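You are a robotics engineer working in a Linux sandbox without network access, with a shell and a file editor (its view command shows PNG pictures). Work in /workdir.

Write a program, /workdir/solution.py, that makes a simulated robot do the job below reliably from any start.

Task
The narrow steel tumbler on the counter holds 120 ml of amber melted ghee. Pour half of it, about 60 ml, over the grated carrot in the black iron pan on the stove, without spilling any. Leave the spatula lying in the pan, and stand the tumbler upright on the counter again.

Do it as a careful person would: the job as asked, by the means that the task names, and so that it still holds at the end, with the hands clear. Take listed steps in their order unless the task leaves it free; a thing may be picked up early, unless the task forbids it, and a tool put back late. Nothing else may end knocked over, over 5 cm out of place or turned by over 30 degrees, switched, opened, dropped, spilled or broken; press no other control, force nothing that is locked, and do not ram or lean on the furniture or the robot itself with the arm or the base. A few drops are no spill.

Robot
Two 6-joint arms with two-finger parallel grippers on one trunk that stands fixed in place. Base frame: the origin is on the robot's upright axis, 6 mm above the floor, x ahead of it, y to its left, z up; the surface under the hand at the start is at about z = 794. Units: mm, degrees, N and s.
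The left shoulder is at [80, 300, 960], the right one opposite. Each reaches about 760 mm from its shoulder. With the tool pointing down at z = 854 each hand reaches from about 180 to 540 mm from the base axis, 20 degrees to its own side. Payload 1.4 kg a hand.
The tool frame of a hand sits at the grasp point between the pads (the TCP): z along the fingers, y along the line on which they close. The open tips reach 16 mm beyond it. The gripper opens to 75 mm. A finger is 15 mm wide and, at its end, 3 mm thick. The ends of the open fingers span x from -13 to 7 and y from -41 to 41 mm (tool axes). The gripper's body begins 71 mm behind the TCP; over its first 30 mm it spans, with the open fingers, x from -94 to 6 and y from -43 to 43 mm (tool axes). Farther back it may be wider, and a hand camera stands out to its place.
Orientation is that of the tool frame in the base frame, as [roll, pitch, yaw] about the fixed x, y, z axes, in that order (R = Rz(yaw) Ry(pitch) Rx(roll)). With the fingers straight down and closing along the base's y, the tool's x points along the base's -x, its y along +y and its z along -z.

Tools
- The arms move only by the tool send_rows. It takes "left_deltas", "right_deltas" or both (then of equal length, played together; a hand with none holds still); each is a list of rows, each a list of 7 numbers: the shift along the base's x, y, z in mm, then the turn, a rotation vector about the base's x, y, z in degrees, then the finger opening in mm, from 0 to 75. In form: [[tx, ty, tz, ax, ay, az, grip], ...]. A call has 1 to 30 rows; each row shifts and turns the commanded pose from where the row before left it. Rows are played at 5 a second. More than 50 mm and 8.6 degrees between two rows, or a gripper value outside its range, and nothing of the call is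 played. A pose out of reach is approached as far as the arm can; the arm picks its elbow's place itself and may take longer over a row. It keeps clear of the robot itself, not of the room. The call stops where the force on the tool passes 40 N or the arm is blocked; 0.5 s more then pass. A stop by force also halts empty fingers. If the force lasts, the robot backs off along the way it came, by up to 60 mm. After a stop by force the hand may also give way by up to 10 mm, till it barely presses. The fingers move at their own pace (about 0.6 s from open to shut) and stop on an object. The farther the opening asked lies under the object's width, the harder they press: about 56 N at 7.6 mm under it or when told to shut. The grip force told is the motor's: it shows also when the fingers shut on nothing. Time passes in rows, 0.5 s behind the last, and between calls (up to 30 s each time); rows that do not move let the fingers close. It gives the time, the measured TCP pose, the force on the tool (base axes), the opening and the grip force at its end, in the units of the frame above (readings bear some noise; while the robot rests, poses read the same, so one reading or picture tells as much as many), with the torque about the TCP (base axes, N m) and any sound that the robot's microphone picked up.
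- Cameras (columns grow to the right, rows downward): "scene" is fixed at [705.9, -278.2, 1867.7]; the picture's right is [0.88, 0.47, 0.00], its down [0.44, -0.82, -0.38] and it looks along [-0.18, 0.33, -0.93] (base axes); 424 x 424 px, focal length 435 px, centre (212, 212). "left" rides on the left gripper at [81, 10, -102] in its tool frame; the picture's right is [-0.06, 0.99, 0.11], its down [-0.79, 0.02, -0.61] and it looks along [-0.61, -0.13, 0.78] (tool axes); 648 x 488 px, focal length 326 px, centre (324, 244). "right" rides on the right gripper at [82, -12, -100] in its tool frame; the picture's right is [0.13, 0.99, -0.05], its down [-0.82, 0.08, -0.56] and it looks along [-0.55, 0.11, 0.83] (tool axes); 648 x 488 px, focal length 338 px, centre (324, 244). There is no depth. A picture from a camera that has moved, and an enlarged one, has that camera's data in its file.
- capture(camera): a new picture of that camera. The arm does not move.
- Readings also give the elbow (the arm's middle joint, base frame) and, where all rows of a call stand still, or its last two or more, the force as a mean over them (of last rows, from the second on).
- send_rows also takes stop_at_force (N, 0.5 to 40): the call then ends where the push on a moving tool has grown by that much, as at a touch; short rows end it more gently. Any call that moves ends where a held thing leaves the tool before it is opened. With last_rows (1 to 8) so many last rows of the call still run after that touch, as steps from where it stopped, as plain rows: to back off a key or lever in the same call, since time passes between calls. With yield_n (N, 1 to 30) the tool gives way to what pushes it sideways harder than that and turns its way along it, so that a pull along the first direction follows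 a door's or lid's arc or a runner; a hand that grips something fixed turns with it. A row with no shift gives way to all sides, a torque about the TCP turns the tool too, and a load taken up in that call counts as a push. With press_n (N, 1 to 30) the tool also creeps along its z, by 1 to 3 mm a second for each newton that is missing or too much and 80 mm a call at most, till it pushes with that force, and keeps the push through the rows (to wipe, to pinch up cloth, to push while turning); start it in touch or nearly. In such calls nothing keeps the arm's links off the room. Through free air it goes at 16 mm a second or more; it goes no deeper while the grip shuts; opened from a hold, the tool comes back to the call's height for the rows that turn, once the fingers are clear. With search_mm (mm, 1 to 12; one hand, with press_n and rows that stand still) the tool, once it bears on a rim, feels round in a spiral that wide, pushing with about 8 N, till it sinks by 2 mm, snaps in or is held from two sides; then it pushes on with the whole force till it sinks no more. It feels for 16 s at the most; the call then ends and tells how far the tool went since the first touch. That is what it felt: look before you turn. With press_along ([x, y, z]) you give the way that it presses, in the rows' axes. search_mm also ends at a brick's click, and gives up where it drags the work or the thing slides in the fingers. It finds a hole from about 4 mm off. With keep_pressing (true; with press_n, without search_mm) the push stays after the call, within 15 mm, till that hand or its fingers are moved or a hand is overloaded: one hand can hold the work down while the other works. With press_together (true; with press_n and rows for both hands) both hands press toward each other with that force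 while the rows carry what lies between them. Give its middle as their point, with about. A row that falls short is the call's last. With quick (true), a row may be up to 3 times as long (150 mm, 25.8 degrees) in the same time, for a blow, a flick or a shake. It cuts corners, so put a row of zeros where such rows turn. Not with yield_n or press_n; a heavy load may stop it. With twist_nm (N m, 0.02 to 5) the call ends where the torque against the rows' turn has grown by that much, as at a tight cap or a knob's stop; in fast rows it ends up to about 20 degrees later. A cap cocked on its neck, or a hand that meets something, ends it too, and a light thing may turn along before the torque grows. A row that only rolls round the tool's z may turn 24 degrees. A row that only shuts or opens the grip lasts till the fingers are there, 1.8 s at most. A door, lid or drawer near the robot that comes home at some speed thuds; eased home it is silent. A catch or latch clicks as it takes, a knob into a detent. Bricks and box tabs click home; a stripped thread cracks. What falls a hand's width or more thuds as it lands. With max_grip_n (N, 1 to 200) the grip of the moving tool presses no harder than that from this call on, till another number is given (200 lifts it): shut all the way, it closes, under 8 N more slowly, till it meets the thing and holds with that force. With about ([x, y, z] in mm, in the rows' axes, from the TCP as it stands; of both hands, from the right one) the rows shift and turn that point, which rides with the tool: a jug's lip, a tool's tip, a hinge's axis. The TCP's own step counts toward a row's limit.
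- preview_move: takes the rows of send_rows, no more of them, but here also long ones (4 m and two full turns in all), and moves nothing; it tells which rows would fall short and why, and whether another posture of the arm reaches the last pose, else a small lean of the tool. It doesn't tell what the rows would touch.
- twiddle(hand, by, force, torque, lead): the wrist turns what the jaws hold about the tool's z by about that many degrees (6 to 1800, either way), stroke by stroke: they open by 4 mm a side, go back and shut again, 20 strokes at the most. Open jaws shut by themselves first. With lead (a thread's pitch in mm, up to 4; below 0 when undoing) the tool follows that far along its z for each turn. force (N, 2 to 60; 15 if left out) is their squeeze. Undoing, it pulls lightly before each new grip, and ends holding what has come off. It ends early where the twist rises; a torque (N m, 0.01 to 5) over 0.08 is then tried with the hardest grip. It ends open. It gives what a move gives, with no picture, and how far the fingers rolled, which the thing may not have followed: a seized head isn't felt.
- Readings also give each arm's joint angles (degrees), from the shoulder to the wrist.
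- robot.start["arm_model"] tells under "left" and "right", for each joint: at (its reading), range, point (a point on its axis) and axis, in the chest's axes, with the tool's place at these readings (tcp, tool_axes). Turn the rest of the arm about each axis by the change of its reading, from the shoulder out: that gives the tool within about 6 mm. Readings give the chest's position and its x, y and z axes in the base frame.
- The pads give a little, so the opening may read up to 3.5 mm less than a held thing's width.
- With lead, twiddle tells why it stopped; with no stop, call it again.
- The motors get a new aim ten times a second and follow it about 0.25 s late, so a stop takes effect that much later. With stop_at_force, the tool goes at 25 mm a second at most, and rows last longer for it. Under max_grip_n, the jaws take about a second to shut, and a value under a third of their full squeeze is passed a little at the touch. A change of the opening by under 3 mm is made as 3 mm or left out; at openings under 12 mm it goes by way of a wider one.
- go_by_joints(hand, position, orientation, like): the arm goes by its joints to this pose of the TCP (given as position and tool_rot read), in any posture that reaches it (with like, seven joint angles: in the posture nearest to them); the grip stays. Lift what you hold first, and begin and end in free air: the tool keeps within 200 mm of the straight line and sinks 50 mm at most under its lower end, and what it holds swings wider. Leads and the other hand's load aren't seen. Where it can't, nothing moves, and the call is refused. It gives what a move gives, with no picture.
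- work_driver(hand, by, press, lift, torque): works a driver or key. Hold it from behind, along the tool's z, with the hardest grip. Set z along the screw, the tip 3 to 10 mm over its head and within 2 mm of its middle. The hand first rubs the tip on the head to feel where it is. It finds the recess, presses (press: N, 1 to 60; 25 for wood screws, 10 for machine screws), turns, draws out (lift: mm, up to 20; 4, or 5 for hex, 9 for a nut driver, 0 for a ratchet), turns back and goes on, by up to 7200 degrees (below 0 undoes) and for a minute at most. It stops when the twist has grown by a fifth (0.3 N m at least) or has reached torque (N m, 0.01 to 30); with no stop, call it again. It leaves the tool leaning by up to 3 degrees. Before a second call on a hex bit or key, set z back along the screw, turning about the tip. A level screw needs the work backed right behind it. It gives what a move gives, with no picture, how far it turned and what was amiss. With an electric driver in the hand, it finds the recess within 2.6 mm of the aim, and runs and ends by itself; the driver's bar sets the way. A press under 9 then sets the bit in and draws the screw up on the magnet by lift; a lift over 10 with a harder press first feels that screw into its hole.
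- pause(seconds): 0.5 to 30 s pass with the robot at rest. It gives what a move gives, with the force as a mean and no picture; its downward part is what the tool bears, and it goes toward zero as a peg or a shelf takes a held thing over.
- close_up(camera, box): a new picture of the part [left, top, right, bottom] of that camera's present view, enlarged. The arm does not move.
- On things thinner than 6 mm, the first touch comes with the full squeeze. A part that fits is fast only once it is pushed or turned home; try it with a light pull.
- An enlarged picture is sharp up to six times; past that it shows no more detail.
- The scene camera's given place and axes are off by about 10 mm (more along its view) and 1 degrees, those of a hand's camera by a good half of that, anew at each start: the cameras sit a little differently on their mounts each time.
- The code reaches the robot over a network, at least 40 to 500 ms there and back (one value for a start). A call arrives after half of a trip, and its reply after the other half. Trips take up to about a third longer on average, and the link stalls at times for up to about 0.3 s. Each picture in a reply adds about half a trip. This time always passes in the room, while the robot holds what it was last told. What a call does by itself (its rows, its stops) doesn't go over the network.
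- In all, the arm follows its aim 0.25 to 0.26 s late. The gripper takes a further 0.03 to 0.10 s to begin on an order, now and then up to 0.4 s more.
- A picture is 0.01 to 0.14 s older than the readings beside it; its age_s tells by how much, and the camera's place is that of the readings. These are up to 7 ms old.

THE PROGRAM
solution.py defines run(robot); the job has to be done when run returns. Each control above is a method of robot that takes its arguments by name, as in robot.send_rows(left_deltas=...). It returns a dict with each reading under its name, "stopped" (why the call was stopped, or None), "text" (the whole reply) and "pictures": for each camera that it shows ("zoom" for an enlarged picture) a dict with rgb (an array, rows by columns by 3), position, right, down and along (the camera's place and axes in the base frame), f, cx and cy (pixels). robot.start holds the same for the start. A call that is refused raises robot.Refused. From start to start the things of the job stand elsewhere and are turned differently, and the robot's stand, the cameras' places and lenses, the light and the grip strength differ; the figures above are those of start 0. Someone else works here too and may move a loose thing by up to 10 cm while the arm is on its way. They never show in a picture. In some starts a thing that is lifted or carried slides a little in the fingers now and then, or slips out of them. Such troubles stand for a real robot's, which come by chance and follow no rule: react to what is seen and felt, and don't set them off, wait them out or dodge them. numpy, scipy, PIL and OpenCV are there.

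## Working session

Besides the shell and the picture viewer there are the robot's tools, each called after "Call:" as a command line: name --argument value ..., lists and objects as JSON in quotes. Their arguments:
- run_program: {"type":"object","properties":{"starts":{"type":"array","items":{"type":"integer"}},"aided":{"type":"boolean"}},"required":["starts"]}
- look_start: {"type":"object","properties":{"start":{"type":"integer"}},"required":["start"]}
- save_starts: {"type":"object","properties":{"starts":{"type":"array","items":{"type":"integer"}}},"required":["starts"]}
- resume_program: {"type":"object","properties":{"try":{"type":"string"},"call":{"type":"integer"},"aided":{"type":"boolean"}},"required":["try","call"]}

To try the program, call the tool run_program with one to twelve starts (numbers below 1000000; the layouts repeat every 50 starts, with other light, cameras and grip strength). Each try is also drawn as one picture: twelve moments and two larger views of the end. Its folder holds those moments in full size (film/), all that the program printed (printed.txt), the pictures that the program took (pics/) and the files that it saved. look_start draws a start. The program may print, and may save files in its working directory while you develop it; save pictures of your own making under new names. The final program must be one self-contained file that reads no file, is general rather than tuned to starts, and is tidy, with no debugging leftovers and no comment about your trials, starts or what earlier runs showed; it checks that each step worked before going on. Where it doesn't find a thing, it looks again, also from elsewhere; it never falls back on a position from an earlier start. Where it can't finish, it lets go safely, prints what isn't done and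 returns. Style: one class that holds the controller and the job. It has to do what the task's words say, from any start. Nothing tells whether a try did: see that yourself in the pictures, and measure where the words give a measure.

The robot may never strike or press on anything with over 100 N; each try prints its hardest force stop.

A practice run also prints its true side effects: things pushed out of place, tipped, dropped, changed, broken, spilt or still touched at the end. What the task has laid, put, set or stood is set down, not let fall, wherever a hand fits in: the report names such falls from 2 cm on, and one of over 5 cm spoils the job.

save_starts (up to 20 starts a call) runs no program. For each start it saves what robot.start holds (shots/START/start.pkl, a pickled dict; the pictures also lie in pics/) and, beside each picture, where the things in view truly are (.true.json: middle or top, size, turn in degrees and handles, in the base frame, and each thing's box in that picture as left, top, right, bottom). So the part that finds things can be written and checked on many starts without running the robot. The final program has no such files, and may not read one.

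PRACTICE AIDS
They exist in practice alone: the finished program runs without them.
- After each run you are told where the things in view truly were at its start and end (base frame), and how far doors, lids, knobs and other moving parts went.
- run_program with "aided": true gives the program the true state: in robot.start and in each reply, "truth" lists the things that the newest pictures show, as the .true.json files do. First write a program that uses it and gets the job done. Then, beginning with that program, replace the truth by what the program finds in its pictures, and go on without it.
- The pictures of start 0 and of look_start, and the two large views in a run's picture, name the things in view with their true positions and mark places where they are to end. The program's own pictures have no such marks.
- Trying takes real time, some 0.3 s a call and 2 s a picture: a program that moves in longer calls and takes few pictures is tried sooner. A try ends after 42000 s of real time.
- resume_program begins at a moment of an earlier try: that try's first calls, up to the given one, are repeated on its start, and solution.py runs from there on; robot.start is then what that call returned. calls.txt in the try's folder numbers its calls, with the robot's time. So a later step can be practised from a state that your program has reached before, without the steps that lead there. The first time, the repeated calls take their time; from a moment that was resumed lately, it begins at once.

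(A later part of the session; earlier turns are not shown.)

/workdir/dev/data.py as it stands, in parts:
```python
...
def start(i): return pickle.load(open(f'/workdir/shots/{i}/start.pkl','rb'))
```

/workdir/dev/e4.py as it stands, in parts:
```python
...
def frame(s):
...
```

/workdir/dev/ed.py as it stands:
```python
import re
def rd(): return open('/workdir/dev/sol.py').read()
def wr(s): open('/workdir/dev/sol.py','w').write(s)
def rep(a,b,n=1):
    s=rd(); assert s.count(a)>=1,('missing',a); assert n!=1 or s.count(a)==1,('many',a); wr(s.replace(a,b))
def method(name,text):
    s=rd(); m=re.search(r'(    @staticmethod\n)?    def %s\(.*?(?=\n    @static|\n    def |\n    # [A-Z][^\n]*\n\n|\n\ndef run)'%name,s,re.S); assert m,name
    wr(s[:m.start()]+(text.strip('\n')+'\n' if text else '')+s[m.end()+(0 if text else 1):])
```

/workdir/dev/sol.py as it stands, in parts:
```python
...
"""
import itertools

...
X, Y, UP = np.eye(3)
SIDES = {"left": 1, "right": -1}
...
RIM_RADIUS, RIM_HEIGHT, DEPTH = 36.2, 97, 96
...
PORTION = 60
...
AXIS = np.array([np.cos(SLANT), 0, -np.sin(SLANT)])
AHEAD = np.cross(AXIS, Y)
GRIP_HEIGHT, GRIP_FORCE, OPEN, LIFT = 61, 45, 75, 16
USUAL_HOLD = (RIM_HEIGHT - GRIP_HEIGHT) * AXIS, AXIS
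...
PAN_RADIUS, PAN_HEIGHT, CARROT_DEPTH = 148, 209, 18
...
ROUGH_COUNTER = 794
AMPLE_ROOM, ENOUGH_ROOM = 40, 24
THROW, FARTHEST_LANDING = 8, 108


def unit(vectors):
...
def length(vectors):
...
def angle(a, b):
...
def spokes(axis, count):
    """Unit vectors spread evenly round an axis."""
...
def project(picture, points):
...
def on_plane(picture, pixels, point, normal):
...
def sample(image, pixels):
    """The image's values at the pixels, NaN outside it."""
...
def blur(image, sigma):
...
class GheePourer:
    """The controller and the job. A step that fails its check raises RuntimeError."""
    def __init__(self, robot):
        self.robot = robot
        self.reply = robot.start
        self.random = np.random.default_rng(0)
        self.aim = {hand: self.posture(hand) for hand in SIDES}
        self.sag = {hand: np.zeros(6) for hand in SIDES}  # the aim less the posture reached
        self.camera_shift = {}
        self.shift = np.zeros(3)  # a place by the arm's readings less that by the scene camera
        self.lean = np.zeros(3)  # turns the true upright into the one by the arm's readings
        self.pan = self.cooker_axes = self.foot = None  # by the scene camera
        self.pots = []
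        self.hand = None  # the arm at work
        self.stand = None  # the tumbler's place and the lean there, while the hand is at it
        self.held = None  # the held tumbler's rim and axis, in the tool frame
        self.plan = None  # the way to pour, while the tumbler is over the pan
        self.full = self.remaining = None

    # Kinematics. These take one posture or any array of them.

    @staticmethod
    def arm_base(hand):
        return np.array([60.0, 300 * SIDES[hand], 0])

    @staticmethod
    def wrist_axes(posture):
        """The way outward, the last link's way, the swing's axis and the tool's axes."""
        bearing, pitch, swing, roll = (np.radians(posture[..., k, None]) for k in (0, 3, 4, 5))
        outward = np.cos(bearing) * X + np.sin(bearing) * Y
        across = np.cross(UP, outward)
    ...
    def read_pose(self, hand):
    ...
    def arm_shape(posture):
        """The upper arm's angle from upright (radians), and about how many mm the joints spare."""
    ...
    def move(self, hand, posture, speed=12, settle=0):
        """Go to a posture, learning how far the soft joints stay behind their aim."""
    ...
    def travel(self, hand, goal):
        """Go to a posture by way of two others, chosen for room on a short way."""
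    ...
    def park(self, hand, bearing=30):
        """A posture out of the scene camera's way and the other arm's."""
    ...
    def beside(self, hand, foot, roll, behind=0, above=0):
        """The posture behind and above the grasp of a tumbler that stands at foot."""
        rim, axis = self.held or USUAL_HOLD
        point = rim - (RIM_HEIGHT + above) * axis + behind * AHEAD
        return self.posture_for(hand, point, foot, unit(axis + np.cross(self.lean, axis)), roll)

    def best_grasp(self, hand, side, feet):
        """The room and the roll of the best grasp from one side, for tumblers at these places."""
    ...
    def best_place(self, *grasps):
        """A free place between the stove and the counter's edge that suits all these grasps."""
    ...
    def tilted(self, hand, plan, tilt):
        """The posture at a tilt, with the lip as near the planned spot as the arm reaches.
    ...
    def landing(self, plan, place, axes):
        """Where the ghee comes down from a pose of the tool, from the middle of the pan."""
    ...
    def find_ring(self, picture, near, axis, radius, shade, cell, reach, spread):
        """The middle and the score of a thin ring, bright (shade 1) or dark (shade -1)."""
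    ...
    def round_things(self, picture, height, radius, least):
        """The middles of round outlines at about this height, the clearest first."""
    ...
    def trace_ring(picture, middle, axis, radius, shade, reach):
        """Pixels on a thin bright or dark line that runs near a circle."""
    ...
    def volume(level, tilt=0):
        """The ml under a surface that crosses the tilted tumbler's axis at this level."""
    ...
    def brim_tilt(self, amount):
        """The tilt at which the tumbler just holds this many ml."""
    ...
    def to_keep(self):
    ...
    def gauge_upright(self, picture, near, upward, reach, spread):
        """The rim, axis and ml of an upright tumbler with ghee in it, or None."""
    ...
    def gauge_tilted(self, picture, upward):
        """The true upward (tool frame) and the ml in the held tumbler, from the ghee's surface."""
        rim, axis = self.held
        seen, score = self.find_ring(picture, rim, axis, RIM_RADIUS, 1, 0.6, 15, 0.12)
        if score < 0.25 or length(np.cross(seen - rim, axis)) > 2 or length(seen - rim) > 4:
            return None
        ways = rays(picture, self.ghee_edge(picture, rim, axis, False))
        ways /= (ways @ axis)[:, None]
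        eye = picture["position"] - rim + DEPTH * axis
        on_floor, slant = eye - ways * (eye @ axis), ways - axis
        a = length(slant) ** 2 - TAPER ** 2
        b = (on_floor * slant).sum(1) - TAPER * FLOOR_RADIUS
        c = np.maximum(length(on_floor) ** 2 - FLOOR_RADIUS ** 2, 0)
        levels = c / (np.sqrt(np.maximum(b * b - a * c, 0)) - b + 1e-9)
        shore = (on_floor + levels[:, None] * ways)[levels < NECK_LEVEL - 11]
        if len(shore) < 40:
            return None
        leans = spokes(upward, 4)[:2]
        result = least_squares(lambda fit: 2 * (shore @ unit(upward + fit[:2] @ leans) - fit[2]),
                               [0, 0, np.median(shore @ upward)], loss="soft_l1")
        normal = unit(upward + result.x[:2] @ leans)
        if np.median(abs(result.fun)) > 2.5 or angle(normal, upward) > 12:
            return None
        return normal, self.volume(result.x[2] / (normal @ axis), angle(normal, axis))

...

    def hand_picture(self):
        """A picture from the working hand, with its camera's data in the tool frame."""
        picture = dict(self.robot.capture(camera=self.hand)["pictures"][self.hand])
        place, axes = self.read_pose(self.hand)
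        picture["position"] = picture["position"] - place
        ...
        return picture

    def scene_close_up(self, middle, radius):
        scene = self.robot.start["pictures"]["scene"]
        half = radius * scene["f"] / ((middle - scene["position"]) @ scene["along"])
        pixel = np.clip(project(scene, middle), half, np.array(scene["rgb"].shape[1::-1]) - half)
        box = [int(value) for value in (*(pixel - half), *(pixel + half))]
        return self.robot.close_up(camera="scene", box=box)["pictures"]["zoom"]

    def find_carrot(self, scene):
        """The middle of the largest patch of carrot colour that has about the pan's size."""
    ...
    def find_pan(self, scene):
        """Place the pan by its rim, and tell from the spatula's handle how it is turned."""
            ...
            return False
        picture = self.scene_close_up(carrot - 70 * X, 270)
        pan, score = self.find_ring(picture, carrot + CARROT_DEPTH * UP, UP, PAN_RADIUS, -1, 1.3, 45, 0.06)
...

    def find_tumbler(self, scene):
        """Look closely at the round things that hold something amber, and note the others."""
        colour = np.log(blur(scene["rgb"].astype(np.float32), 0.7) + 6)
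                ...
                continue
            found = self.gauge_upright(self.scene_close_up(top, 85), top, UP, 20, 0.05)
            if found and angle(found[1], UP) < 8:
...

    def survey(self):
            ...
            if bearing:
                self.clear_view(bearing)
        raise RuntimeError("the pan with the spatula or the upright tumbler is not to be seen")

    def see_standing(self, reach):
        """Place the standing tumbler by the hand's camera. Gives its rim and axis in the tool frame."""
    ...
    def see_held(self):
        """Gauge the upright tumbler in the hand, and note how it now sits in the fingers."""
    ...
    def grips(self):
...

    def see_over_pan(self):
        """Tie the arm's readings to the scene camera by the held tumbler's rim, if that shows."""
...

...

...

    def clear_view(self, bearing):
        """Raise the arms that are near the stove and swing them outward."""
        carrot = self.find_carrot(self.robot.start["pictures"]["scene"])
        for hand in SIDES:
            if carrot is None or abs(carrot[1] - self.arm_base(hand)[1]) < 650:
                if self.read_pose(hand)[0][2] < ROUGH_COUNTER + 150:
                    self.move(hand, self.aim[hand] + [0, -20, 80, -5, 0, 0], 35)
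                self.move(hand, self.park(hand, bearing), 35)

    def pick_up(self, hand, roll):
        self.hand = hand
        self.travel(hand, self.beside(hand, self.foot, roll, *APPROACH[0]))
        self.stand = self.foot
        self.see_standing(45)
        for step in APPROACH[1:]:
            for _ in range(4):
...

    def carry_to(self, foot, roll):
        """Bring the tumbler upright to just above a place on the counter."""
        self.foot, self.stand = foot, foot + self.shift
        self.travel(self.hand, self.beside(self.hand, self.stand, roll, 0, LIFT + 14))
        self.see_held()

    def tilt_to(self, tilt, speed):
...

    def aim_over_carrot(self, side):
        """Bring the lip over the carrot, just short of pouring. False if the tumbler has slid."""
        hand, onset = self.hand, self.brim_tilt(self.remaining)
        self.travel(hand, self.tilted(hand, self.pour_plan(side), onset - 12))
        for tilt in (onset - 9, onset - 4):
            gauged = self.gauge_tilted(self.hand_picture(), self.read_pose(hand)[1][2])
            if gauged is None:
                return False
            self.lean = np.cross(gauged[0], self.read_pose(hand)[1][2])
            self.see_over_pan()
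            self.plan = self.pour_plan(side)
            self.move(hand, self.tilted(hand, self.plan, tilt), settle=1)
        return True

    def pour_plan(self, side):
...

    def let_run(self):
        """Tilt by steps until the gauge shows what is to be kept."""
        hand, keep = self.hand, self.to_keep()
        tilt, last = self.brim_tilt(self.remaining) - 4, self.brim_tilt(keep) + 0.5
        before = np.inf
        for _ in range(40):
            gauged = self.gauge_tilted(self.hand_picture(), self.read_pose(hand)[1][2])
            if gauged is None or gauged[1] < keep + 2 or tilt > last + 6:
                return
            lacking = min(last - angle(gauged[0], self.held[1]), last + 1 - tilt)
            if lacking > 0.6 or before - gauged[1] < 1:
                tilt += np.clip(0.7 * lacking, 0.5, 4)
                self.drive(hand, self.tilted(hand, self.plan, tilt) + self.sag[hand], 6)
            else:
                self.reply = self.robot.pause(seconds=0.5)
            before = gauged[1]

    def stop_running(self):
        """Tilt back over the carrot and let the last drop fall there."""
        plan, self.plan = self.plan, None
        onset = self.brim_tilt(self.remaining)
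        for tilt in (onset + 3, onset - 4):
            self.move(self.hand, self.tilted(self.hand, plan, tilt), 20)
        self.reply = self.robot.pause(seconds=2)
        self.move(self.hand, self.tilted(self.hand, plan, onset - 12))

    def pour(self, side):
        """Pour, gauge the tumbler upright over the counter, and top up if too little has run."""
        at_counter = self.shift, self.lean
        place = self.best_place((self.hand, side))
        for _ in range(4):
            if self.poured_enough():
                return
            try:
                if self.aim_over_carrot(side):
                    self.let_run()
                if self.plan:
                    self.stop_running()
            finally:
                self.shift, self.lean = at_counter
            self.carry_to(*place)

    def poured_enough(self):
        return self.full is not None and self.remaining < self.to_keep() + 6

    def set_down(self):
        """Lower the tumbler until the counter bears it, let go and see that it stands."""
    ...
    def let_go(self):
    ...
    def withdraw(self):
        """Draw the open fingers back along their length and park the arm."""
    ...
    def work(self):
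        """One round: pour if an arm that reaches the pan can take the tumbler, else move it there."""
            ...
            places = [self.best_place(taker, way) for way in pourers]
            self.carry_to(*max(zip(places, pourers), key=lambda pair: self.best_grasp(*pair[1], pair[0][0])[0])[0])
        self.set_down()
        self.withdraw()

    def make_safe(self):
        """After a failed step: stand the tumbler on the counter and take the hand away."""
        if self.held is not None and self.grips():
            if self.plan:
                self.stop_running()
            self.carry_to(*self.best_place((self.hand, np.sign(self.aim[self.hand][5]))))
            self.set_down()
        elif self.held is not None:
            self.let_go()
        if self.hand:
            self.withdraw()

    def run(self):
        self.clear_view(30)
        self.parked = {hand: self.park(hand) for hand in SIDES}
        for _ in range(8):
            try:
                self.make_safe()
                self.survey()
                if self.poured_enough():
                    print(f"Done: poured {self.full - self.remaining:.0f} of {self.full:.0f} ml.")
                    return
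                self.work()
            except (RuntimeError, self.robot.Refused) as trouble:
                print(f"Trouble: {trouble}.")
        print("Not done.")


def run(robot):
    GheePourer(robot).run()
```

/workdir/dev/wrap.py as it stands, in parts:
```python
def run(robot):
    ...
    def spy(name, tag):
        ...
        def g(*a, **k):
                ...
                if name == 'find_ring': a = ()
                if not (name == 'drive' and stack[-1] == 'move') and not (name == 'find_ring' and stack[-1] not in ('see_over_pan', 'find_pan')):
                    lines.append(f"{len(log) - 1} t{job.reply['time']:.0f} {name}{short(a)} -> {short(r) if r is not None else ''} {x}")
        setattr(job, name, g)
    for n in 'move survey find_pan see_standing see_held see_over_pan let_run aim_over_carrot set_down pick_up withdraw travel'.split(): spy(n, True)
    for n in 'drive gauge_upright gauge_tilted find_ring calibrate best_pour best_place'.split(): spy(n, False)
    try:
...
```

```bash
cd /workdir/dev; cp sol.py sol_v1.py; cat > e6.py <<'E'
from ed import *
rep('''        self.camera_shift = {}
''','''        self.parked = {hand: self.park(hand) for hand in SIDES}
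        self.camera_shift = {}
''')
rep('''    @staticmethod
    def is_carrot(picture):''','''    def find_rim(self, picture, near, axis, reach, spread, play):
        """The middle of the tumbler's rim, or None. Its axis is known to about play degrees."""
        rim, score = self.find_ring(picture, near, axis, RIM_RADIUS, 1, 0.6, reach, spread)
        if score < 0.25:
            return None
        leans = np.radians(spokes(axis, 4)[:2])

        def misfit(fit):
            points = on_plane(picture, bead, fit[:3], unit(axis + fit[3:] @ leans))
            return np.append((length(points - fit[:3]) - RIM_RADIUS) / 0.3, fit[3:] / play)

        fit = np.array([*rim, 0, 0])
        for window in (3, 1.5, 1):
            bead = self.trace_ring(picture, fit[:3], unit(axis + fit[3:] @ leans), RIM_RADIUS, 1, window)
            fit = least_squares(misfit, fit, loss="soft_l1").x
        return fit[:3]

    @staticmethod
    def is_carrot(picture):''')
rep('''        rim, axis = self.held
        seen, score = self.find_ring(picture, rim, axis, RIM_RADIUS, 1, 0.6, 15, 0.12)
        if score < 0.25 or length(np.cross(seen - rim, axis)) > 2 or length(seen - rim) > 4:
            return None
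''','''        axis = self.held[1]
        rim = self.find_rim(picture, *self.held, 15, 0.25, 0.1)
        if rim is None:
            return None
''')
rep('''"""The true upward (tool frame) and the ml in the held tumbler, from the ghee's surface."""''','''"""The held tumbler's rim, the true upward (tool frame) and the ml, or None."""''')
rep('''        return normal, self.volume(result.x[2]''','''        return rim, normal, self.volume(result.x[2]''')
method('scene_close_up','''
    def close_up(self, middle, radius, camera="scene", view=None):
        """An enlarged picture of a place, cut from the camera's whole view."""
        view = view or self.robot.start["pictures"][camera]
        half = radius * view["f"] / ((middle - view["position"]) @ view["along"])
        pixel = np.clip(project(view, middle), half, np.array(view["rgb"].shape[1::-1]) - half)
        box = [int(value) for value in (*(pixel - half), *(pixel + half))]
        return self.robot.close_up(camera=camera, box=box)["pictures"]["zoom"]
''')
rep('self.scene_close_up(carrot','self.close_up(carrot')
method('find_tumbler','''
    def find_tumbler(self, view, camera):
        """Look closely at the round things that hold something amber, and note the others."""
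        colour = np.log(blur(view["rgb"].astype(np.float32), 0.7) + 6)
        amber = colour[..., 0] - colour[..., 2]
        disc = np.arange(4, 37, 4)[:, None, None] * spokes(UP, 24)
        height = self.pan[2] - PAN_HEIGHT + RIM_HEIGHT
        tops = self.round_things(view, height, 35, 0.33)
        for top in sorted(tops, key=lambda top: length(top - self.pan)):
            tints = np.nan_to_num(sample(amber, project(view, top + disc)))
            if length(top - self.pan) < 240 or np.percentile(tints, 88) < np.median(tints[-1]) + 0.25:
                continue
            if camera == "scene":
                found = self.gauge_upright(self.close_up(top, 85), top, UP, 20, 0.05)
            else:
                found = self.gauge_upright(view, top, UP, 20, 0.15)
            if found and angle(found[1], UP) < 10:
                self.foot = found[0] - RIM_HEIGHT * UP
                self.remaining = self.remaining or found[2]
                return True
        return False
''')
method('close_up','''
    def scene_close_up(self, middle, radius):
        scene = self.robot.start["pictures"]["scene"]
        half = radius * scene["f"] / ((middle - scene["position"]) @ scene["along"])
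        pixel = np.clip(project(scene, middle), half, np.array(scene["rgb"].shape[1::-1]) - half)
        box = [int(value) for value in (*(pixel - half), *(pixel + half))]
        return self.robot.close_up(camera="scene", box=box)["pictures"]["zoom"]
''')
rep('self.close_up(carrot','self.scene_close_up(carrot'); rep('self.close_up(top','self.scene_close_up(top')
rep('''    def hand_picture(self):
        """A picture from the working hand, with its camera's data in the tool frame."""
        picture = dict(self.robot.capture(camera=self.hand)["pictures"][self.hand])
''','''    def capture(self, camera):
        return dict(self.robot.capture(camera=camera)["pictures"][camera])

    def hand_picture(self):
        """A picture from the working hand, with its camera's data in the tool frame."""
        picture = self.capture(self.hand)
''')
method('survey','''
    def search_counter(self):
        """Look for the tumbler with the hands' cameras, from above the counter."""
        found = False
        for hand in sorted(SIDES, key=lambda hand: length(self.arm_base(hand) - self.pan)):
            for bearing in (20, -10, -35):
                self.move(hand, np.array([SIDES[hand] * bearing, 200, 1230, 78, 0, 0.0]), 35)
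                found = self.find_tumbler(self.capture(hand), hand)
                if found:
                    break
            self.move(hand, self.parked[hand], 35)
            if found:
                break
        return found

    def survey(self):
        """Find the pan, the tumbler and the pots near it; if they don't show, look again."""
        for bearing in (0, 45, 65):
            if bearing:
                self.clear_view(bearing)
            scene = self.capture("scene")
            if self.find_pan(scene) and (self.find_tumbler(scene, "scene")
                                         or bearing == 65 and self.search_counter()):
                self.pots = [(pot, radius + 8) for rise, radius in ((105, 80), (82, 40))
                             for pot in self.round_things(scene, self.foot[2] + rise, radius, 0.42)
                             if radius + 25 < length((pot - self.foot)[:2]) < 400]
                return
        raise RuntimeError("the pan with the spatula or the upright tumbler is not to be seen")
''')
rep('''that hold something amber, and note the others."""''','''that hold something amber."""''')
method('see_over_pan','''
    def sits_well(self):
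        """Whether the tumbler is held near enough as it was taken to pour from it."""
        rim, axis = self.held
        slide = rim - USUAL_HOLD[0]
        return -8 < slide @ AXIS < 16 and abs(slide @ AHEAD) < 9 and angle(axis, AXIS) < 7

    def see_tilted(self):
        """Gauge the tilted tumbler, following it if it slides. Gives the true upward and the ml."""
        for _ in range(3):
            found = self.gauge_tilted(self.hand_picture(), self.read_pose(self.hand)[1][2])
            if found and self.grips():
                self.held = found[0], self.held[1]
                return found[1:]
        raise RuntimeError("the ghee does not show in the tilted tumbler")

    def see_over_pan(self):
        """Tie the arm's readings to the scene camera by the held tumbler's rim, if that shows."""
        place, axes = self.read_pose(self.hand)
        rim, axis = self.held
        rim, axis = place + axes @ rim, axes @ unit(axis + np.cross(self.lean, axis))
        seen = self.find_rim(self.scene_close_up(rim - self.shift, 90), rim - self.shift, axis, 50, 0.06, 2)
        if seen is not None:
            self.shift = rim - seen
''')
method('tilt_to','')
method('carry_to','''
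    def carry_to(self, foot, roll):
        """Bring the tumbler upright to just above a place on the counter."""
        self.foot, self.stand = foot, foot + self.shift
        self.travel(self.hand, self.beside(self.hand, self.stand, roll, 0, LIFT + 14))
''')
method('aim_over_carrot','''
    def aim_over_carrot(self, side):
        """Bring the lip over the carrot, just short of pouring."""
        hand, onset = self.hand, self.brim_tilt(self.remaining)
        self.travel(hand, self.tilted(hand, self.pour_plan(side), onset - 14))
        for tilt in (onset - 9, onset - 4):
            self.reply = self.robot.pause(seconds=1)
            self.lean = np.cross(self.see_tilted()[0], self.read_pose(hand)[1][2])
            self.see_over_pan()
            self.plan = self.pour_plan(side)
            self.move(hand, self.tilted(hand, self.plan, tilt), 8, settle=1)
''')
method('let_run','''
    def let_run(self):
        """Tilt by steps until the gauge shows what is to be kept."""
        hand, keep = self.hand, self.to_keep()
        tilt, last = self.brim_tilt(self.remaining) - 4, self.brim_tilt(keep) + 1
        before = np.inf
        for _ in range(40):
            upward, amount = self.see_tilted()
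            if amount < keep + 0.5 or tilt > last + 6:
                return
            lacking = min(last - angle(upward, self.held[1]), last + 1 - tilt)
            if lacking > 0.6 or before - amount < 1:
                tilt += np.clip(0.7 * lacking, 0.5, 4)
                self.move(hand, self.tilted(hand, self.plan, tilt), 6)
            else:
                self.reply = self.robot.pause(seconds=0.5)
            if length(self.landing(self.plan, *self.read_pose(hand))) > FARTHEST_LANDING + 8:
                raise RuntimeError("the lip is not well over the carrot")
            before = amount
''')
method('stop_running','''
    def stop_running(self):
        """Tilt back over the carrot and let the last drop fall there."""
        plan, self.plan = (*self.plan[:3], self.plan[3] + 8 * UP), None
        onset = self.brim_tilt(self.remaining)
        for tilt in (onset + 3, onset - 4):
            self.move(self.hand, self.tilted(self.hand, plan, tilt), 12)
        self.reply = self.robot.pause(seconds=2)
        self.move(self.hand, self.tilted(self.hand, plan, onset - 14))
''')
method('pour','''
    def pour(self, side):
        """Pour, gauge the tumbler upright over the counter, and top up if too little has run."""
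        at_counter = self.shift, self.lean
        place = self.best_place((self.hand, side))
        for _ in range(3):
            if self.poured_enough() or not self.sits_well():
                return
            try:
                self.aim_over_carrot(side)
                self.let_run()
            finally:
                if self.plan:
                    self.stop_running()
                self.shift, self.lean = at_counter
            self.carry_to(*place)
            self.see_held()
''')
rep('''[0])[0])
        self.set_down()
        self.withdraw()
''','''[0])[0])
            self.see_held()
        self.set_down()
        self.withdraw()
''')
method('make_safe','''
    def make_safe(self):
        """After a failed step: stand the tumbler on the counter and take the hand away."""
        if self.held is not None and self.grips():
            self.carry_to(*self.best_place((self.hand, np.sign(self.aim[self.hand][5]))))
            with contextlib.suppress(RuntimeError):
                self.see_held()
            self.set_down()
        elif self.held is not None:
            self.let_go()
        if self.hand:
            self.withdraw()
''')
rep('import itertools','import contextlib\nimport itertools')
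rep('''        self.stand = self.foot
        self.see_standing(45)
''','''        top = self.foot + RIM_HEIGHT * UP
        seen, score = self.find_ring(self.scene_close_up(top, 100), top, UP, RIM_RADIUS, 1, 0.6, 55, 0.01)
        if score > 0.3 and length((seen - top)[:2]) > 12:
            raise RuntimeError("the tumbler has been moved")
        self.stand = self.foot
        self.see_standing(55)
''')
rep('''                self.move(hand, self.park(hand, bearing), 35)
''','''                self.move(hand, self.park(hand, bearing), 35)
''')
s=rd(); i=s.index('    def run(self):'); j=s.index('\n\ndef run(robot)')
wr(s[:i]+'''    def run(self):
        for rounds_left in range(ROUNDS, -3, -1):
            try:
                self.make_safe()
                self.survey()
                if self.poured_enough() or rounds_left <= 0:
                    return self.report(True)
                self.work()
            except (RuntimeError, self.robot.Refused) as trouble:
                print(f"Trouble: {trouble}.")
        return self.report(False)

    def report(self, stands):
        poured = self.full - self.remaining if self.full else 0
        if stands and self.poured_enough() and self.remaining > self.to_keep() - 12:
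            print(f"Done: about {poured:.0f} of {self.full:.0f} ml are poured, and the tumbler stands.")
        else:
            print(f"Not done: about {poured:.0f} ml are poured where {PORTION} ml were asked, and the "
                  f"tumbler {'stands' if stands else 'is not seen to stand'} on the counter.")
'''+s[j:])
rep('''THROW, FARTHEST_LANDING = 8, 108
''','''THROW, FARTHEST_LANDING = 8, 108
ROUNDS = 8
''')
rep('''        for bearing in (0, 45, 65):
            if bearing:
                self.clear_view(bearing)
''','''        for bearing in (30, 45, 65):
            self.clear_view(bearing)
''')
method('clear_view','''
    def clear_view(self, bearing):
        """Raise the arms that are near the stove and swing them outward."""
        carrot = self.find_carrot(self.robot.start["pictures"]["scene"])
        for hand, side in SIDES.items():
            near = carrot is None or abs(carrot[1] - self.arm_base(hand)[1]) < 650
            if (near or bearing > 30) and side * self.aim[hand][0] < bearing - 3:
                if self.read_pose(hand)[0][2] < ROUGH_COUNTER + 150:
                    self.move(hand, self.aim[hand] + [0, -20, 80, -5, 0, 0], 35)
                self.parked[hand][0] = side * bearing
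                self.move(hand, self.parked[hand], 35)
''')
method('park','')
rep('''        self.parked = {hand: self.park(hand) for hand in SIDES}
''','''        self.parked = {hand: np.array([30.0 * side, 250, 1200, 60, 0, 0]) for hand, side in SIDES.items()}
''')
E
python e6.py && python -c "import sol" && grep -n "def park" sol.py; sed -n '/def travel/,/def room/p' sol.py | tail -8; cat sol.py wrap.py > ../solution.py; sed -i "s/x = f\"tilt {angle(r\[0\], job.held\[1\])/x = f\"tilt {angle(r[1], job.held[1])/; s/'move survey find_pan see_standing/'move survey find_pan search_counter see_tilted see_standing/; s/('see_over_pan', 'find_pan')/('see_over_pan', 'find_pan', 'pick_up')/" wrap.py; cat sol.py wrap.py > ../solution.py; python - <<'E'
from sol import *
print(GheePourer.arm_shape(np.array([20,200,1230,78,0,0.])))
E
```

```text
        if room[choice].min() < min(8, room[choice, 0, 0] - 3, room[choice, -1, -1] - 3):
            raise RuntimeError("there is no free way for the arm")
        for knot in knots[choice, 1:]:
            self.move(hand, knot, 35 if self.held is None else 20)

    # Planning.

    def room(self, hand, posture, holding, travelling=False):
(np.float64(-0.27476195042796586), np.float64(5.017797077433585))
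```

Call:
run_program --starts '[3,12,4,35,16,1]' --aided true

```text
start 3: the program ran to its end; ended at 238 s after 166 calls; force stops 0; side effects: none; picture: runs/009_start3/film.png
truly, at the start (base frame, mm): steel tumbler middle [322.0, -116.0, 858.0], turned -11.0 degrees; kadai pan middle [754.0, 151.0, 1005.0], turned -93.0 degrees; teaspoon middle [371.0, -270.0, 816.0], turned 8.0 degrees; steel sugar bowl middle [489.0, -386.0, 827.0], turned -142.0 degrees; steel cashew bowl middle [414.0, -484.0, 827.0], turned -93.0 degrees; steel milk pot middle [560.0, -199.0, 860.0], turned -51.0 degrees; right burner knob middle [557.0, 147.0, 864.0], turned to 0.0 degrees (shut 0.0, open 180.0); cardamom canister lid middle [578.0, -497.0, 858.0], turned -93.0 degrees; cardamom canister middle [578.0, -497.0, 836.0], turned -93.0 degrees; steel raisin bowl middle [389.0, -578.0, 827.0], turned -93.0 degrees; ghee canister lid middle [670.0, -394.0, 878.0], turned -113.0 degrees; ghee canister middle [670.0, -394.0, 846.0], turned -113.0 degrees; left burner knob middle [579.0, 572.0, 864.0], turned to 0.0 degrees (shut 0.0, open 180.0); steel spatula middle [594.0, 87.0, 1029.0], turned 8.0 degrees; gas stove middle [750.0, 359.0, 856.0], turned -93.0 degrees; steel serving bowl middle [536.0, -645.0, 841.0], turned -93.0 degrees
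truly, at the end (base frame, mm): steel tumbler middle [339.0, -34.0, 858.0], turned 8.0 degrees; kadai pan middle [754.0, 151.0, 1005.0], turned -93.0 degrees; steel cashew bowl middle [414.0, -484.0, 827.0], turned -93.0 degrees; steel raisin bowl middle [389.0, -578.0, 827.0], turned -93.0 degrees; steel sugar bowl middle [489.0, -386.0, 827.0], turned -142.0 degrees; teaspoon middle [371.0, -270.0, 816.0], turned 8.0 degrees; cardamom canister lid middle [578.0, -497.0, 858.0], turned -93.0 degrees; left burner knob middle [579.0, 572.0, 864.0], turned to 0.0 degrees (shut 0.0, open 180.0); cardamom canister middle [578.0, -497.0, 836.0], turned -93.0 degrees; steel serving bowl middle [536.0, -645.0, 841.0], turned -93.0 degrees; ghee canister lid middle [670.0, -394.0, 878.0], turned -113.0 degrees; steel milk pot middle [560.0, -199.0, 860.0], turned -51.0 degrees; right burner knob middle [557.0, 147.0, 864.0], turned to 0.0 degrees (shut 0.0, open 180.0); ghee canister middle [670.0, -394.0, 846.0], turned -113.0 degrees
truly, parts that move: right burner knob turns from 0 (shut) to 180 (open) degrees: 0 at the start, 0 to 0 on the way, 0 at the end; left burner knob turns from 0 (shut) to 180 (open) degrees: 0 at the start, 0 to 0 on the way, 0 at the end
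Done: about 54 of 120 ml are poured, and the tumbler stands.

start 12: the program ran to its end; ended at 290 s after 212 calls; force stops 0; side effects: none; picture: runs/009_start12/film.png
truly, at the start (base frame, mm): steel tumbler middle [389.0, -14.0, 848.0], turned 3.0 degrees; kadai pan middle [715.0, 74.0, 995.0], turned -90.0 degrees; steel sugar bowl middle [499.0, -348.0, 817.0], turned -70.0 degrees; teaspoon middle [506.0, -183.0, 806.0], turned -11.0 degrees; steel cashew bowl middle [512.0, -455.0, 817.0], turned -90.0 degrees; left burner knob middle [519.0, 486.0, 854.0], turned to 0.0 degrees (shut 0.0, open 180.0); right burner knob middle [519.0, 60.0, 854.0], turned to 0.0 degrees (shut 0.0, open 180.0); steel raisin bowl middle [492.0, -550.0, 817.0], turned -90.0 degrees; gas stove middle [701.0, 282.0, 847.0], turned -90.0 degrees; cardamom canister lid middle [677.0, -460.0, 849.0], turned -90.0 degrees; cardamom canister middle [677.0, -460.0, 826.0], turned -90.0 degrees; steel milk pot middle [718.0, -193.0, 850.0], turned -68.0 degrees; ghee canister lid middle [754.0, -369.0, 869.0], turned -42.0 degrees; ghee canister middle [754.0, -369.0, 836.0], turned -42.0 degrees; drip ring middle [715.0, 486.0, 892.0], turned -90.0 degrees; pan support middle [715.0, 486.0, 905.0], turned -90.0 degrees
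truly, at the end (base frame, mm): steel tumbler middle [414.0, -71.0, 848.0], turned 7.0 degrees; kadai pan middle [717.0, 75.0, 995.0], turned -91.0 degrees; left burner knob middle [519.0, 486.0, 854.0], turned to 0.0 degrees (shut 0.0, open 180.0); steel cashew bowl middle [512.0, -455.0, 817.0], turned -90.0 degrees; steel raisin bowl middle [492.0, -550.0, 817.0], turned -90.0 degrees; steel sugar bowl middle [499.0, -348.0, 817.0], turned -70.0 degrees; teaspoon middle [506.0, -183.0, 806.0], turned -11.0 degrees; cardamom canister lid middle [677.0, -460.0, 849.0], turned -90.0 degrees; cardamom canister middle [677.0, -460.0, 826.0], turned -90.0 degrees; steel serving bowl middle [642.0, -610.0, 831.0], turned -90.0 degrees; dish cloth middle [339.0, 797.0, 799.0], its own corners [[184.0, 956.0, 800.0], [182.0, 653.0, 800.0], [486.0, 645.0, 799.0], [488.0, 947.0, 801.0]], 100% lying open; burner head middle [715.0, 486.0, 905.0], turned -90.0 degrees; pan support middle [715.0, 486.0, 905.0], turned -90.0 degrees; drip ring middle [715.0, 486.0, 892.0], turned -90.0 degrees
truly, parts that move: left burner knob turns from 0 (shut) to 180 (open) degrees: 0 at the start, 0 to 0 on the way, 0 at the end; right burner knob turns from 0 (shut) to 180 (open) degrees: 0 at the start, 0 to 0 on the way, 0 at the end
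Trouble: the ghee does not show in the tilted tumbler.
Trouble: the ghee does not show in the tilted tumbler.
Done: about 54 of 118 ml are poured, and the tumbler stands.

start 4: the program ran to its end; ended at 442 s after 299 calls; force stops 0; side effects: none; picture: runs/009_start4/film.png
truly, at the start (base frame, mm): steel tumbler middle [368.0, -170.0, 849.0], turned 81.0 degrees; kadai pan middle [732.0, 77.0, 995.0], turned -88.0 degrees; teaspoon middle [301.0, -381.0, 806.0], turned -12.0 degrees; steel milk pot middle [484.0, -278.0, 851.0], turned -110.0 degrees; steel sugar bowl middle [395.0, -479.0, 818.0], turned -90.0 degrees; left burner knob middle [522.0, 483.0, 854.0], turned to 0.0 degrees (shut 0.0, open 180.0); right burner knob middle [537.0, 57.0, 854.0], turned to 0.0 degrees (shut 0.0, open 180.0); ghee canister lid middle [521.0, -478.0, 869.0], turned -127.0 degrees; ghee canister middle [521.0, -478.0, 837.0], turned -127.0 degrees; steel cashew bowl middle [363.0, -587.0, 818.0], turned -88.0 degrees; gas stove middle [711.0, 285.0, 847.0], turned -88.0 degrees; cardamom canister lid middle [528.0, -586.0, 849.0], turned -88.0 degrees; cardamom canister middle [528.0, -586.0, 827.0], turned -88.0 degrees; drip ring middle [718.0, 489.0, 893.0], turned -88.0 degrees; pan support middle [718.0, 489.0, 906.0], turned -88.0 degrees; burner head middle [718.0, 489.0, 906.0], turned -88.0 degrees
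truly, at the end (base frame, mm): steel tumbler middle [426.0, 160.0, 849.0], turned -177.0 degrees; kadai pan middle [733.0, 78.0, 995.0], turned -88.0 degrees; steel sugar bowl middle [395.0, -479.0, 818.0], turned -90.0 degrees; teaspoon middle [301.0, -381.0, 806.0], turned -12.0 degrees; steel cashew bowl middle [363.0, -587.0, 818.0], turned -88.0 degrees; ghee canister lid middle [521.0, -478.0, 869.0], turned -127.0 degrees; left burner knob middle [522.0, 483.0, 854.0], turned to 0.0 degrees (shut 0.0, open 180.0); ghee canister middle [521.0, -478.0, 837.0], turned -127.0 degrees; steel milk pot middle [484.0, -278.0, 851.0], turned -110.0 degrees; cardamom canister lid middle [528.0, -586.0, 849.0], turned -88.0 degrees; steel raisin bowl middle [346.0, -682.0, 818.0], turned -88.0 degrees; cardamom canister middle [528.0, -586.0, 827.0], turned -88.0 degrees; steel serving bowl middle [498.0, -737.0, 832.0], turned -88.0 degrees; dish cloth middle [332.0, 787.0, 800.0], its own corners [[171.0, 940.0, 800.0], [180.0, 638.0, 801.0], [484.0, 640.0, 800.0], [475.0, 942.0, 802.0]], 100% lying open; burner head middle [718.0, 489.0, 906.0], turned -88.0 degrees; pan support middle [718.0, 489.0, 906.0], turned -88.0 degrees
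truly, parts that move: left burner knob turns from 0 (shut) to 180 (open) degrees: 0 at the start, 0 to 0 on the way, 0 at the end; right burner knob turns from 0 (shut) to 180 (open) degrees: 0 at the start, 0 to 0 on the way, 0 at the end
Trouble: the ghee does not show in the tilted tumbler.
Trouble: the ghee does not show in the tilted tumbler.
Trouble: the counter is not felt under the tumbler.
Trouble: the ghee does not show in the tilted tumbler.
Trouble: the ghee does not show in the tilted tumbler.
Done: about 55 of 119 ml are poured, and the tumbler stands.

start 35: the program ran to its end; ended at 235 s after 155 calls; force stops 0; side effects: none; picture: runs/009_start35/film.png
truly, at the start (base frame, mm): steel tumbler middle [353.0, -361.0, 856.0], turned 19.0 degrees; kadai pan middle [758.0, -49.0, 1003.0], turned -96.0 degrees; teaspoon middle [486.0, -423.0, 814.0], turned -67.0 degrees; steel milk pot middle [635.0, -382.0, 858.0], turned -107.0 degrees; right burner knob middle [562.0, -42.0, 862.0], turned to 0.0 degrees (shut 0.0, open 180.0); steel sugar bowl middle [543.0, -575.0, 825.0], turned -87.0 degrees; steel spatula middle [596.0, -104.0, 1027.0], turned 5.0 degrees; ghee canister lid middle [658.0, -574.0, 877.0], turned -146.0 degrees; ghee canister middle [658.0, -574.0, 844.0], turned -146.0 degrees; steel cashew bowl middle [488.0, -679.0, 825.0], turned -60.0 degrees; gas stove middle [765.0, 160.0, 855.0], turned -96.0 degrees; drip ring middle [799.0, 362.0, 900.0], turned -96.0 degrees; pan support middle [799.0, 362.0, 913.0], turned -96.0 degrees; dish cloth middle [457.0, 709.0, 807.0], its own corners [[318.0, 882.0, 808.0], [285.0, 581.0, 808.0], [587.0, 543.0, 808.0], [619.0, 843.0, 809.0]], 100% lying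 open; pan support middle [757.0, -62.0, 915.0], turned -96.0 degrees; cardamom canister lid middle [614.0, -693.0, 857.0], turned -96.0 degrees
truly, at the end (base frame, mm): steel tumbler middle [400.0, -214.0, 856.0], turned 35.0 degrees; kadai pan middle [759.0, -47.0, 1003.0], turned -96.0 degrees; teaspoon middle [486.0, -423.0, 814.0], turned -67.0 degrees; steel sugar bowl middle [543.0, -575.0, 825.0], turned -87.0 degrees; steel cashew bowl middle [488.0, -679.0, 825.0], turned -60.0 degrees; steel milk pot middle [635.0, -382.0, 858.0], turned -107.0 degrees; dish cloth middle [457.0, 709.0, 807.0], its own corners [[318.0, 882.0, 808.0], [285.0, 581.0, 808.0], [587.0, 543.0, 808.0], [619.0, 843.0, 809.0]], 100% lying open; ghee canister lid middle [658.0, -574.0, 877.0], turned -146.0 degrees; steel raisin bowl middle [421.0, -764.0, 825.0], turned -96.0 degrees; ghee canister middle [658.0, -574.0, 844.0], turned -146.0 degrees; cardamom canister lid middle [614.0, -693.0, 857.0], turned -96.0 degrees; cardamom canister middle [614.0, -693.0, 834.0], turned -96.0 degrees
truly, parts that move: right burner knob turns from 0 (shut) to 180 (open) degrees: 0 at the start, 0 to 0 on the way, 0 at the end; left burner knob turns from 0 (shut) to 180 (open) degrees: 0 at the start, 0 to 0 on the way, 0 at the end
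Trouble: the ghee does not show in the tilted tumbler.
Done: about 62 of 120 ml are poured, and the tumbler stands.

start 16: the program ran to its end; ended at 91 s after 76 calls; force stops 0; side effects: none; picture: runs/009_start16/film.png
truly, at the start (base frame, mm): steel tumbler middle [394.0, -6.0, 857.0], turned 36.0 degrees; kadai pan middle [746.0, 94.0, 1004.0], turned -89.0 degrees; steel sugar bowl middle [524.0, -373.0, 826.0], turned -68.0 degrees; teaspoon middle [526.0, -254.0, 815.0], turned 18.0 degrees; steel cashew bowl middle [550.0, -490.0, 826.0], turned -89.0 degrees; left burner knob middle [546.0, 504.0, 863.0], turned to 0.0 degrees (shut 0.0, open 180.0); right burner knob middle [551.0, 78.0, 863.0], turned to 0.0 degrees (shut 0.0, open 180.0); steel raisin bowl middle [531.0, -585.0, 826.0], turned -89.0 degrees; gas stove middle [730.0, 302.0, 856.0], turned -89.0 degrees; ghee canister lid middle [744.0, -392.0, 878.0], turned -89.0 degrees; ghee canister middle [744.0, -392.0, 846.0], turned -89.0 degrees; cardamom canister lid middle [715.0, -493.0, 858.0], turned -89.0 degrees; cardamom canister middle [715.0, -493.0, 836.0], turned -89.0 degrees; steel milk pot middle [760.0, -214.0, 859.0], turned -139.0 degrees; steel spatula middle [591.0, 21.0, 1028.0], turned 12.0 degrees; drip ring middle [742.0, 507.0, 901.0], turned -89.0 degrees
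truly, at the end (base frame, mm): steel tumbler middle [379.0, 8.0, 857.0], turned 37.0 degrees; kadai pan middle [746.0, 94.0, 1004.0], turned -89.0 degrees; left burner knob middle [546.0, 504.0, 863.0], turned to 0.0 degrees (shut 0.0, open 180.0); steel sugar bowl middle [524.0, -373.0, 826.0], turned -68.0 degrees; steel cashew bowl middle [550.0, -490.0, 826.0], turned -89.0 degrees; steel raisin bowl middle [531.0, -585.0, 826.0], turned -89.0 degrees; teaspoon middle [526.0, -254.0, 815.0], turned 18.0 degrees; cardamom canister lid middle [715.0, -493.0, 858.0], turned -89.0 degrees; pan support middle [742.0, 507.0, 914.0], turned -89.0 degrees; drip ring middle [742.0, 507.0, 901.0], turned -89.0 degrees
truly, parts that move: left burner knob turns from 0 (shut) to 180 (open) degrees: 0 at the start, 0 to 0 on the way, 0 at the end; right burner knob turns from 0 (shut) to 180 (open) degrees: 0 at the start, 0 to 0 on the way, 0 at the end
Done: about 57 of 118 ml are poured, and the tumbler stands.

start 1: the program ran to its end; ended at 278 s after 204 calls; force stops 0; side effects: none; picture: runs/009_start1/film.png
truly, at the start (base frame, mm): steel tumbler middle [451.0, -42.0, 847.0], turned 29.0 degrees; kadai pan middle [761.0, -23.0, 994.0], turned -94.0 degrees; teaspoon middle [454.0, -456.0, 805.0], turned -12.0 degrees; left burner knob middle [596.0, 403.0, 853.0], turned to 0.0 degrees (shut 0.0, open 180.0); steel sugar bowl middle [525.0, -550.0, 816.0], turned -55.0 degrees; steel milk pot middle [691.0, -418.0, 849.0], turned -138.0 degrees; right burner knob middle [565.0, -22.0, 853.0], turned to 0.0 degrees (shut 0.0, open 180.0); steel spatula middle [600.0, -83.0, 1018.0], turned 7.0 degrees; steel cashew bowl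 middle [472.0, -654.0, 816.0], turned -94.0 degrees; gas stove middle [762.0, 185.0, 846.0], turned -94.0 degrees; ghee canister lid middle [673.0, -574.0, 868.0], turned -94.0 degrees; ghee canister middle [673.0, -574.0, 835.0], turned -94.0 degrees; drip ring middle [791.0, 388.0, 891.0], turned -94.0 degrees; pan support middle [791.0, 388.0, 904.0], turned -94.0 degrees; burner head middle [791.0, 388.0, 904.0], turned -94.0 degrees; dish cloth middle [440.0, 726.0, 798.0], its own corners [[297.0, 896.0, 799.0], [272.0, 594.0, 799.0], [574.0, 563.0, 798.0], [599.0, 865.0, 800.0]], 100% lying open
truly, at the end (base frame, mm): steel tumbler middle [466.0, -35.0, 847.0], turned 28.0 degrees; kadai pan middle [761.0, -23.0, 994.0], turned -94.0 degrees; teaspoon middle [454.0, -456.0, 805.0], turned -12.0 degrees; steel sugar bowl middle [525.0, -550.0, 816.0], turned -55.0 degrees; left burner knob middle [596.0, 403.0, 853.0], turned to 0.0 degrees (shut 0.0, open 180.0); steel cashew bowl middle [472.0, -654.0, 816.0], turned -94.0 degrees; dish cloth middle [440.0, 726.0, 798.0], its own corners [[297.0, 896.0, 799.0], [272.0, 594.0, 799.0], [574.0, 563.0, 798.0], [599.0, 865.0, 800.0]], 100% lying open; steel raisin bowl middle [445.0, -747.0, 816.0], turned -94.0 degrees; ghee canister lid middle [673.0, -574.0, 868.0], turned -94.0 degrees; steel milk pot middle [691.0, -418.0, 849.0], turned -138.0 degrees; cardamom canister lid middle [636.0, -671.0, 848.0], turned -94.0 degrees; ghee canister middle [673.0, -574.0, 835.0], turned -94.0 degrees
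truly, parts that move: left burner knob turns from 0 (shut) to 180 (open) degrees: 0 at the start, 0 to 0 on the way, 0 at the end; right burner knob turns from 0 (shut) to 180 (open) degrees: 0 at the start, 0 to 0 on the way, 0 at the end
Trouble: the lip cannot be brought over the carrot.
Trouble: the lip cannot be brought over the carrot.
Trouble: the lip cannot be brought over the carrot.
Trouble: no arm reaches over the carrot.
Trouble: no arm reaches over the carrot.
Trouble: no arm reaches over the carrot.
Trouble: no arm reaches over the carrot.
Not done: about 3 ml are poured where 60 ml were asked, and the tumbler stands on the counter.
```

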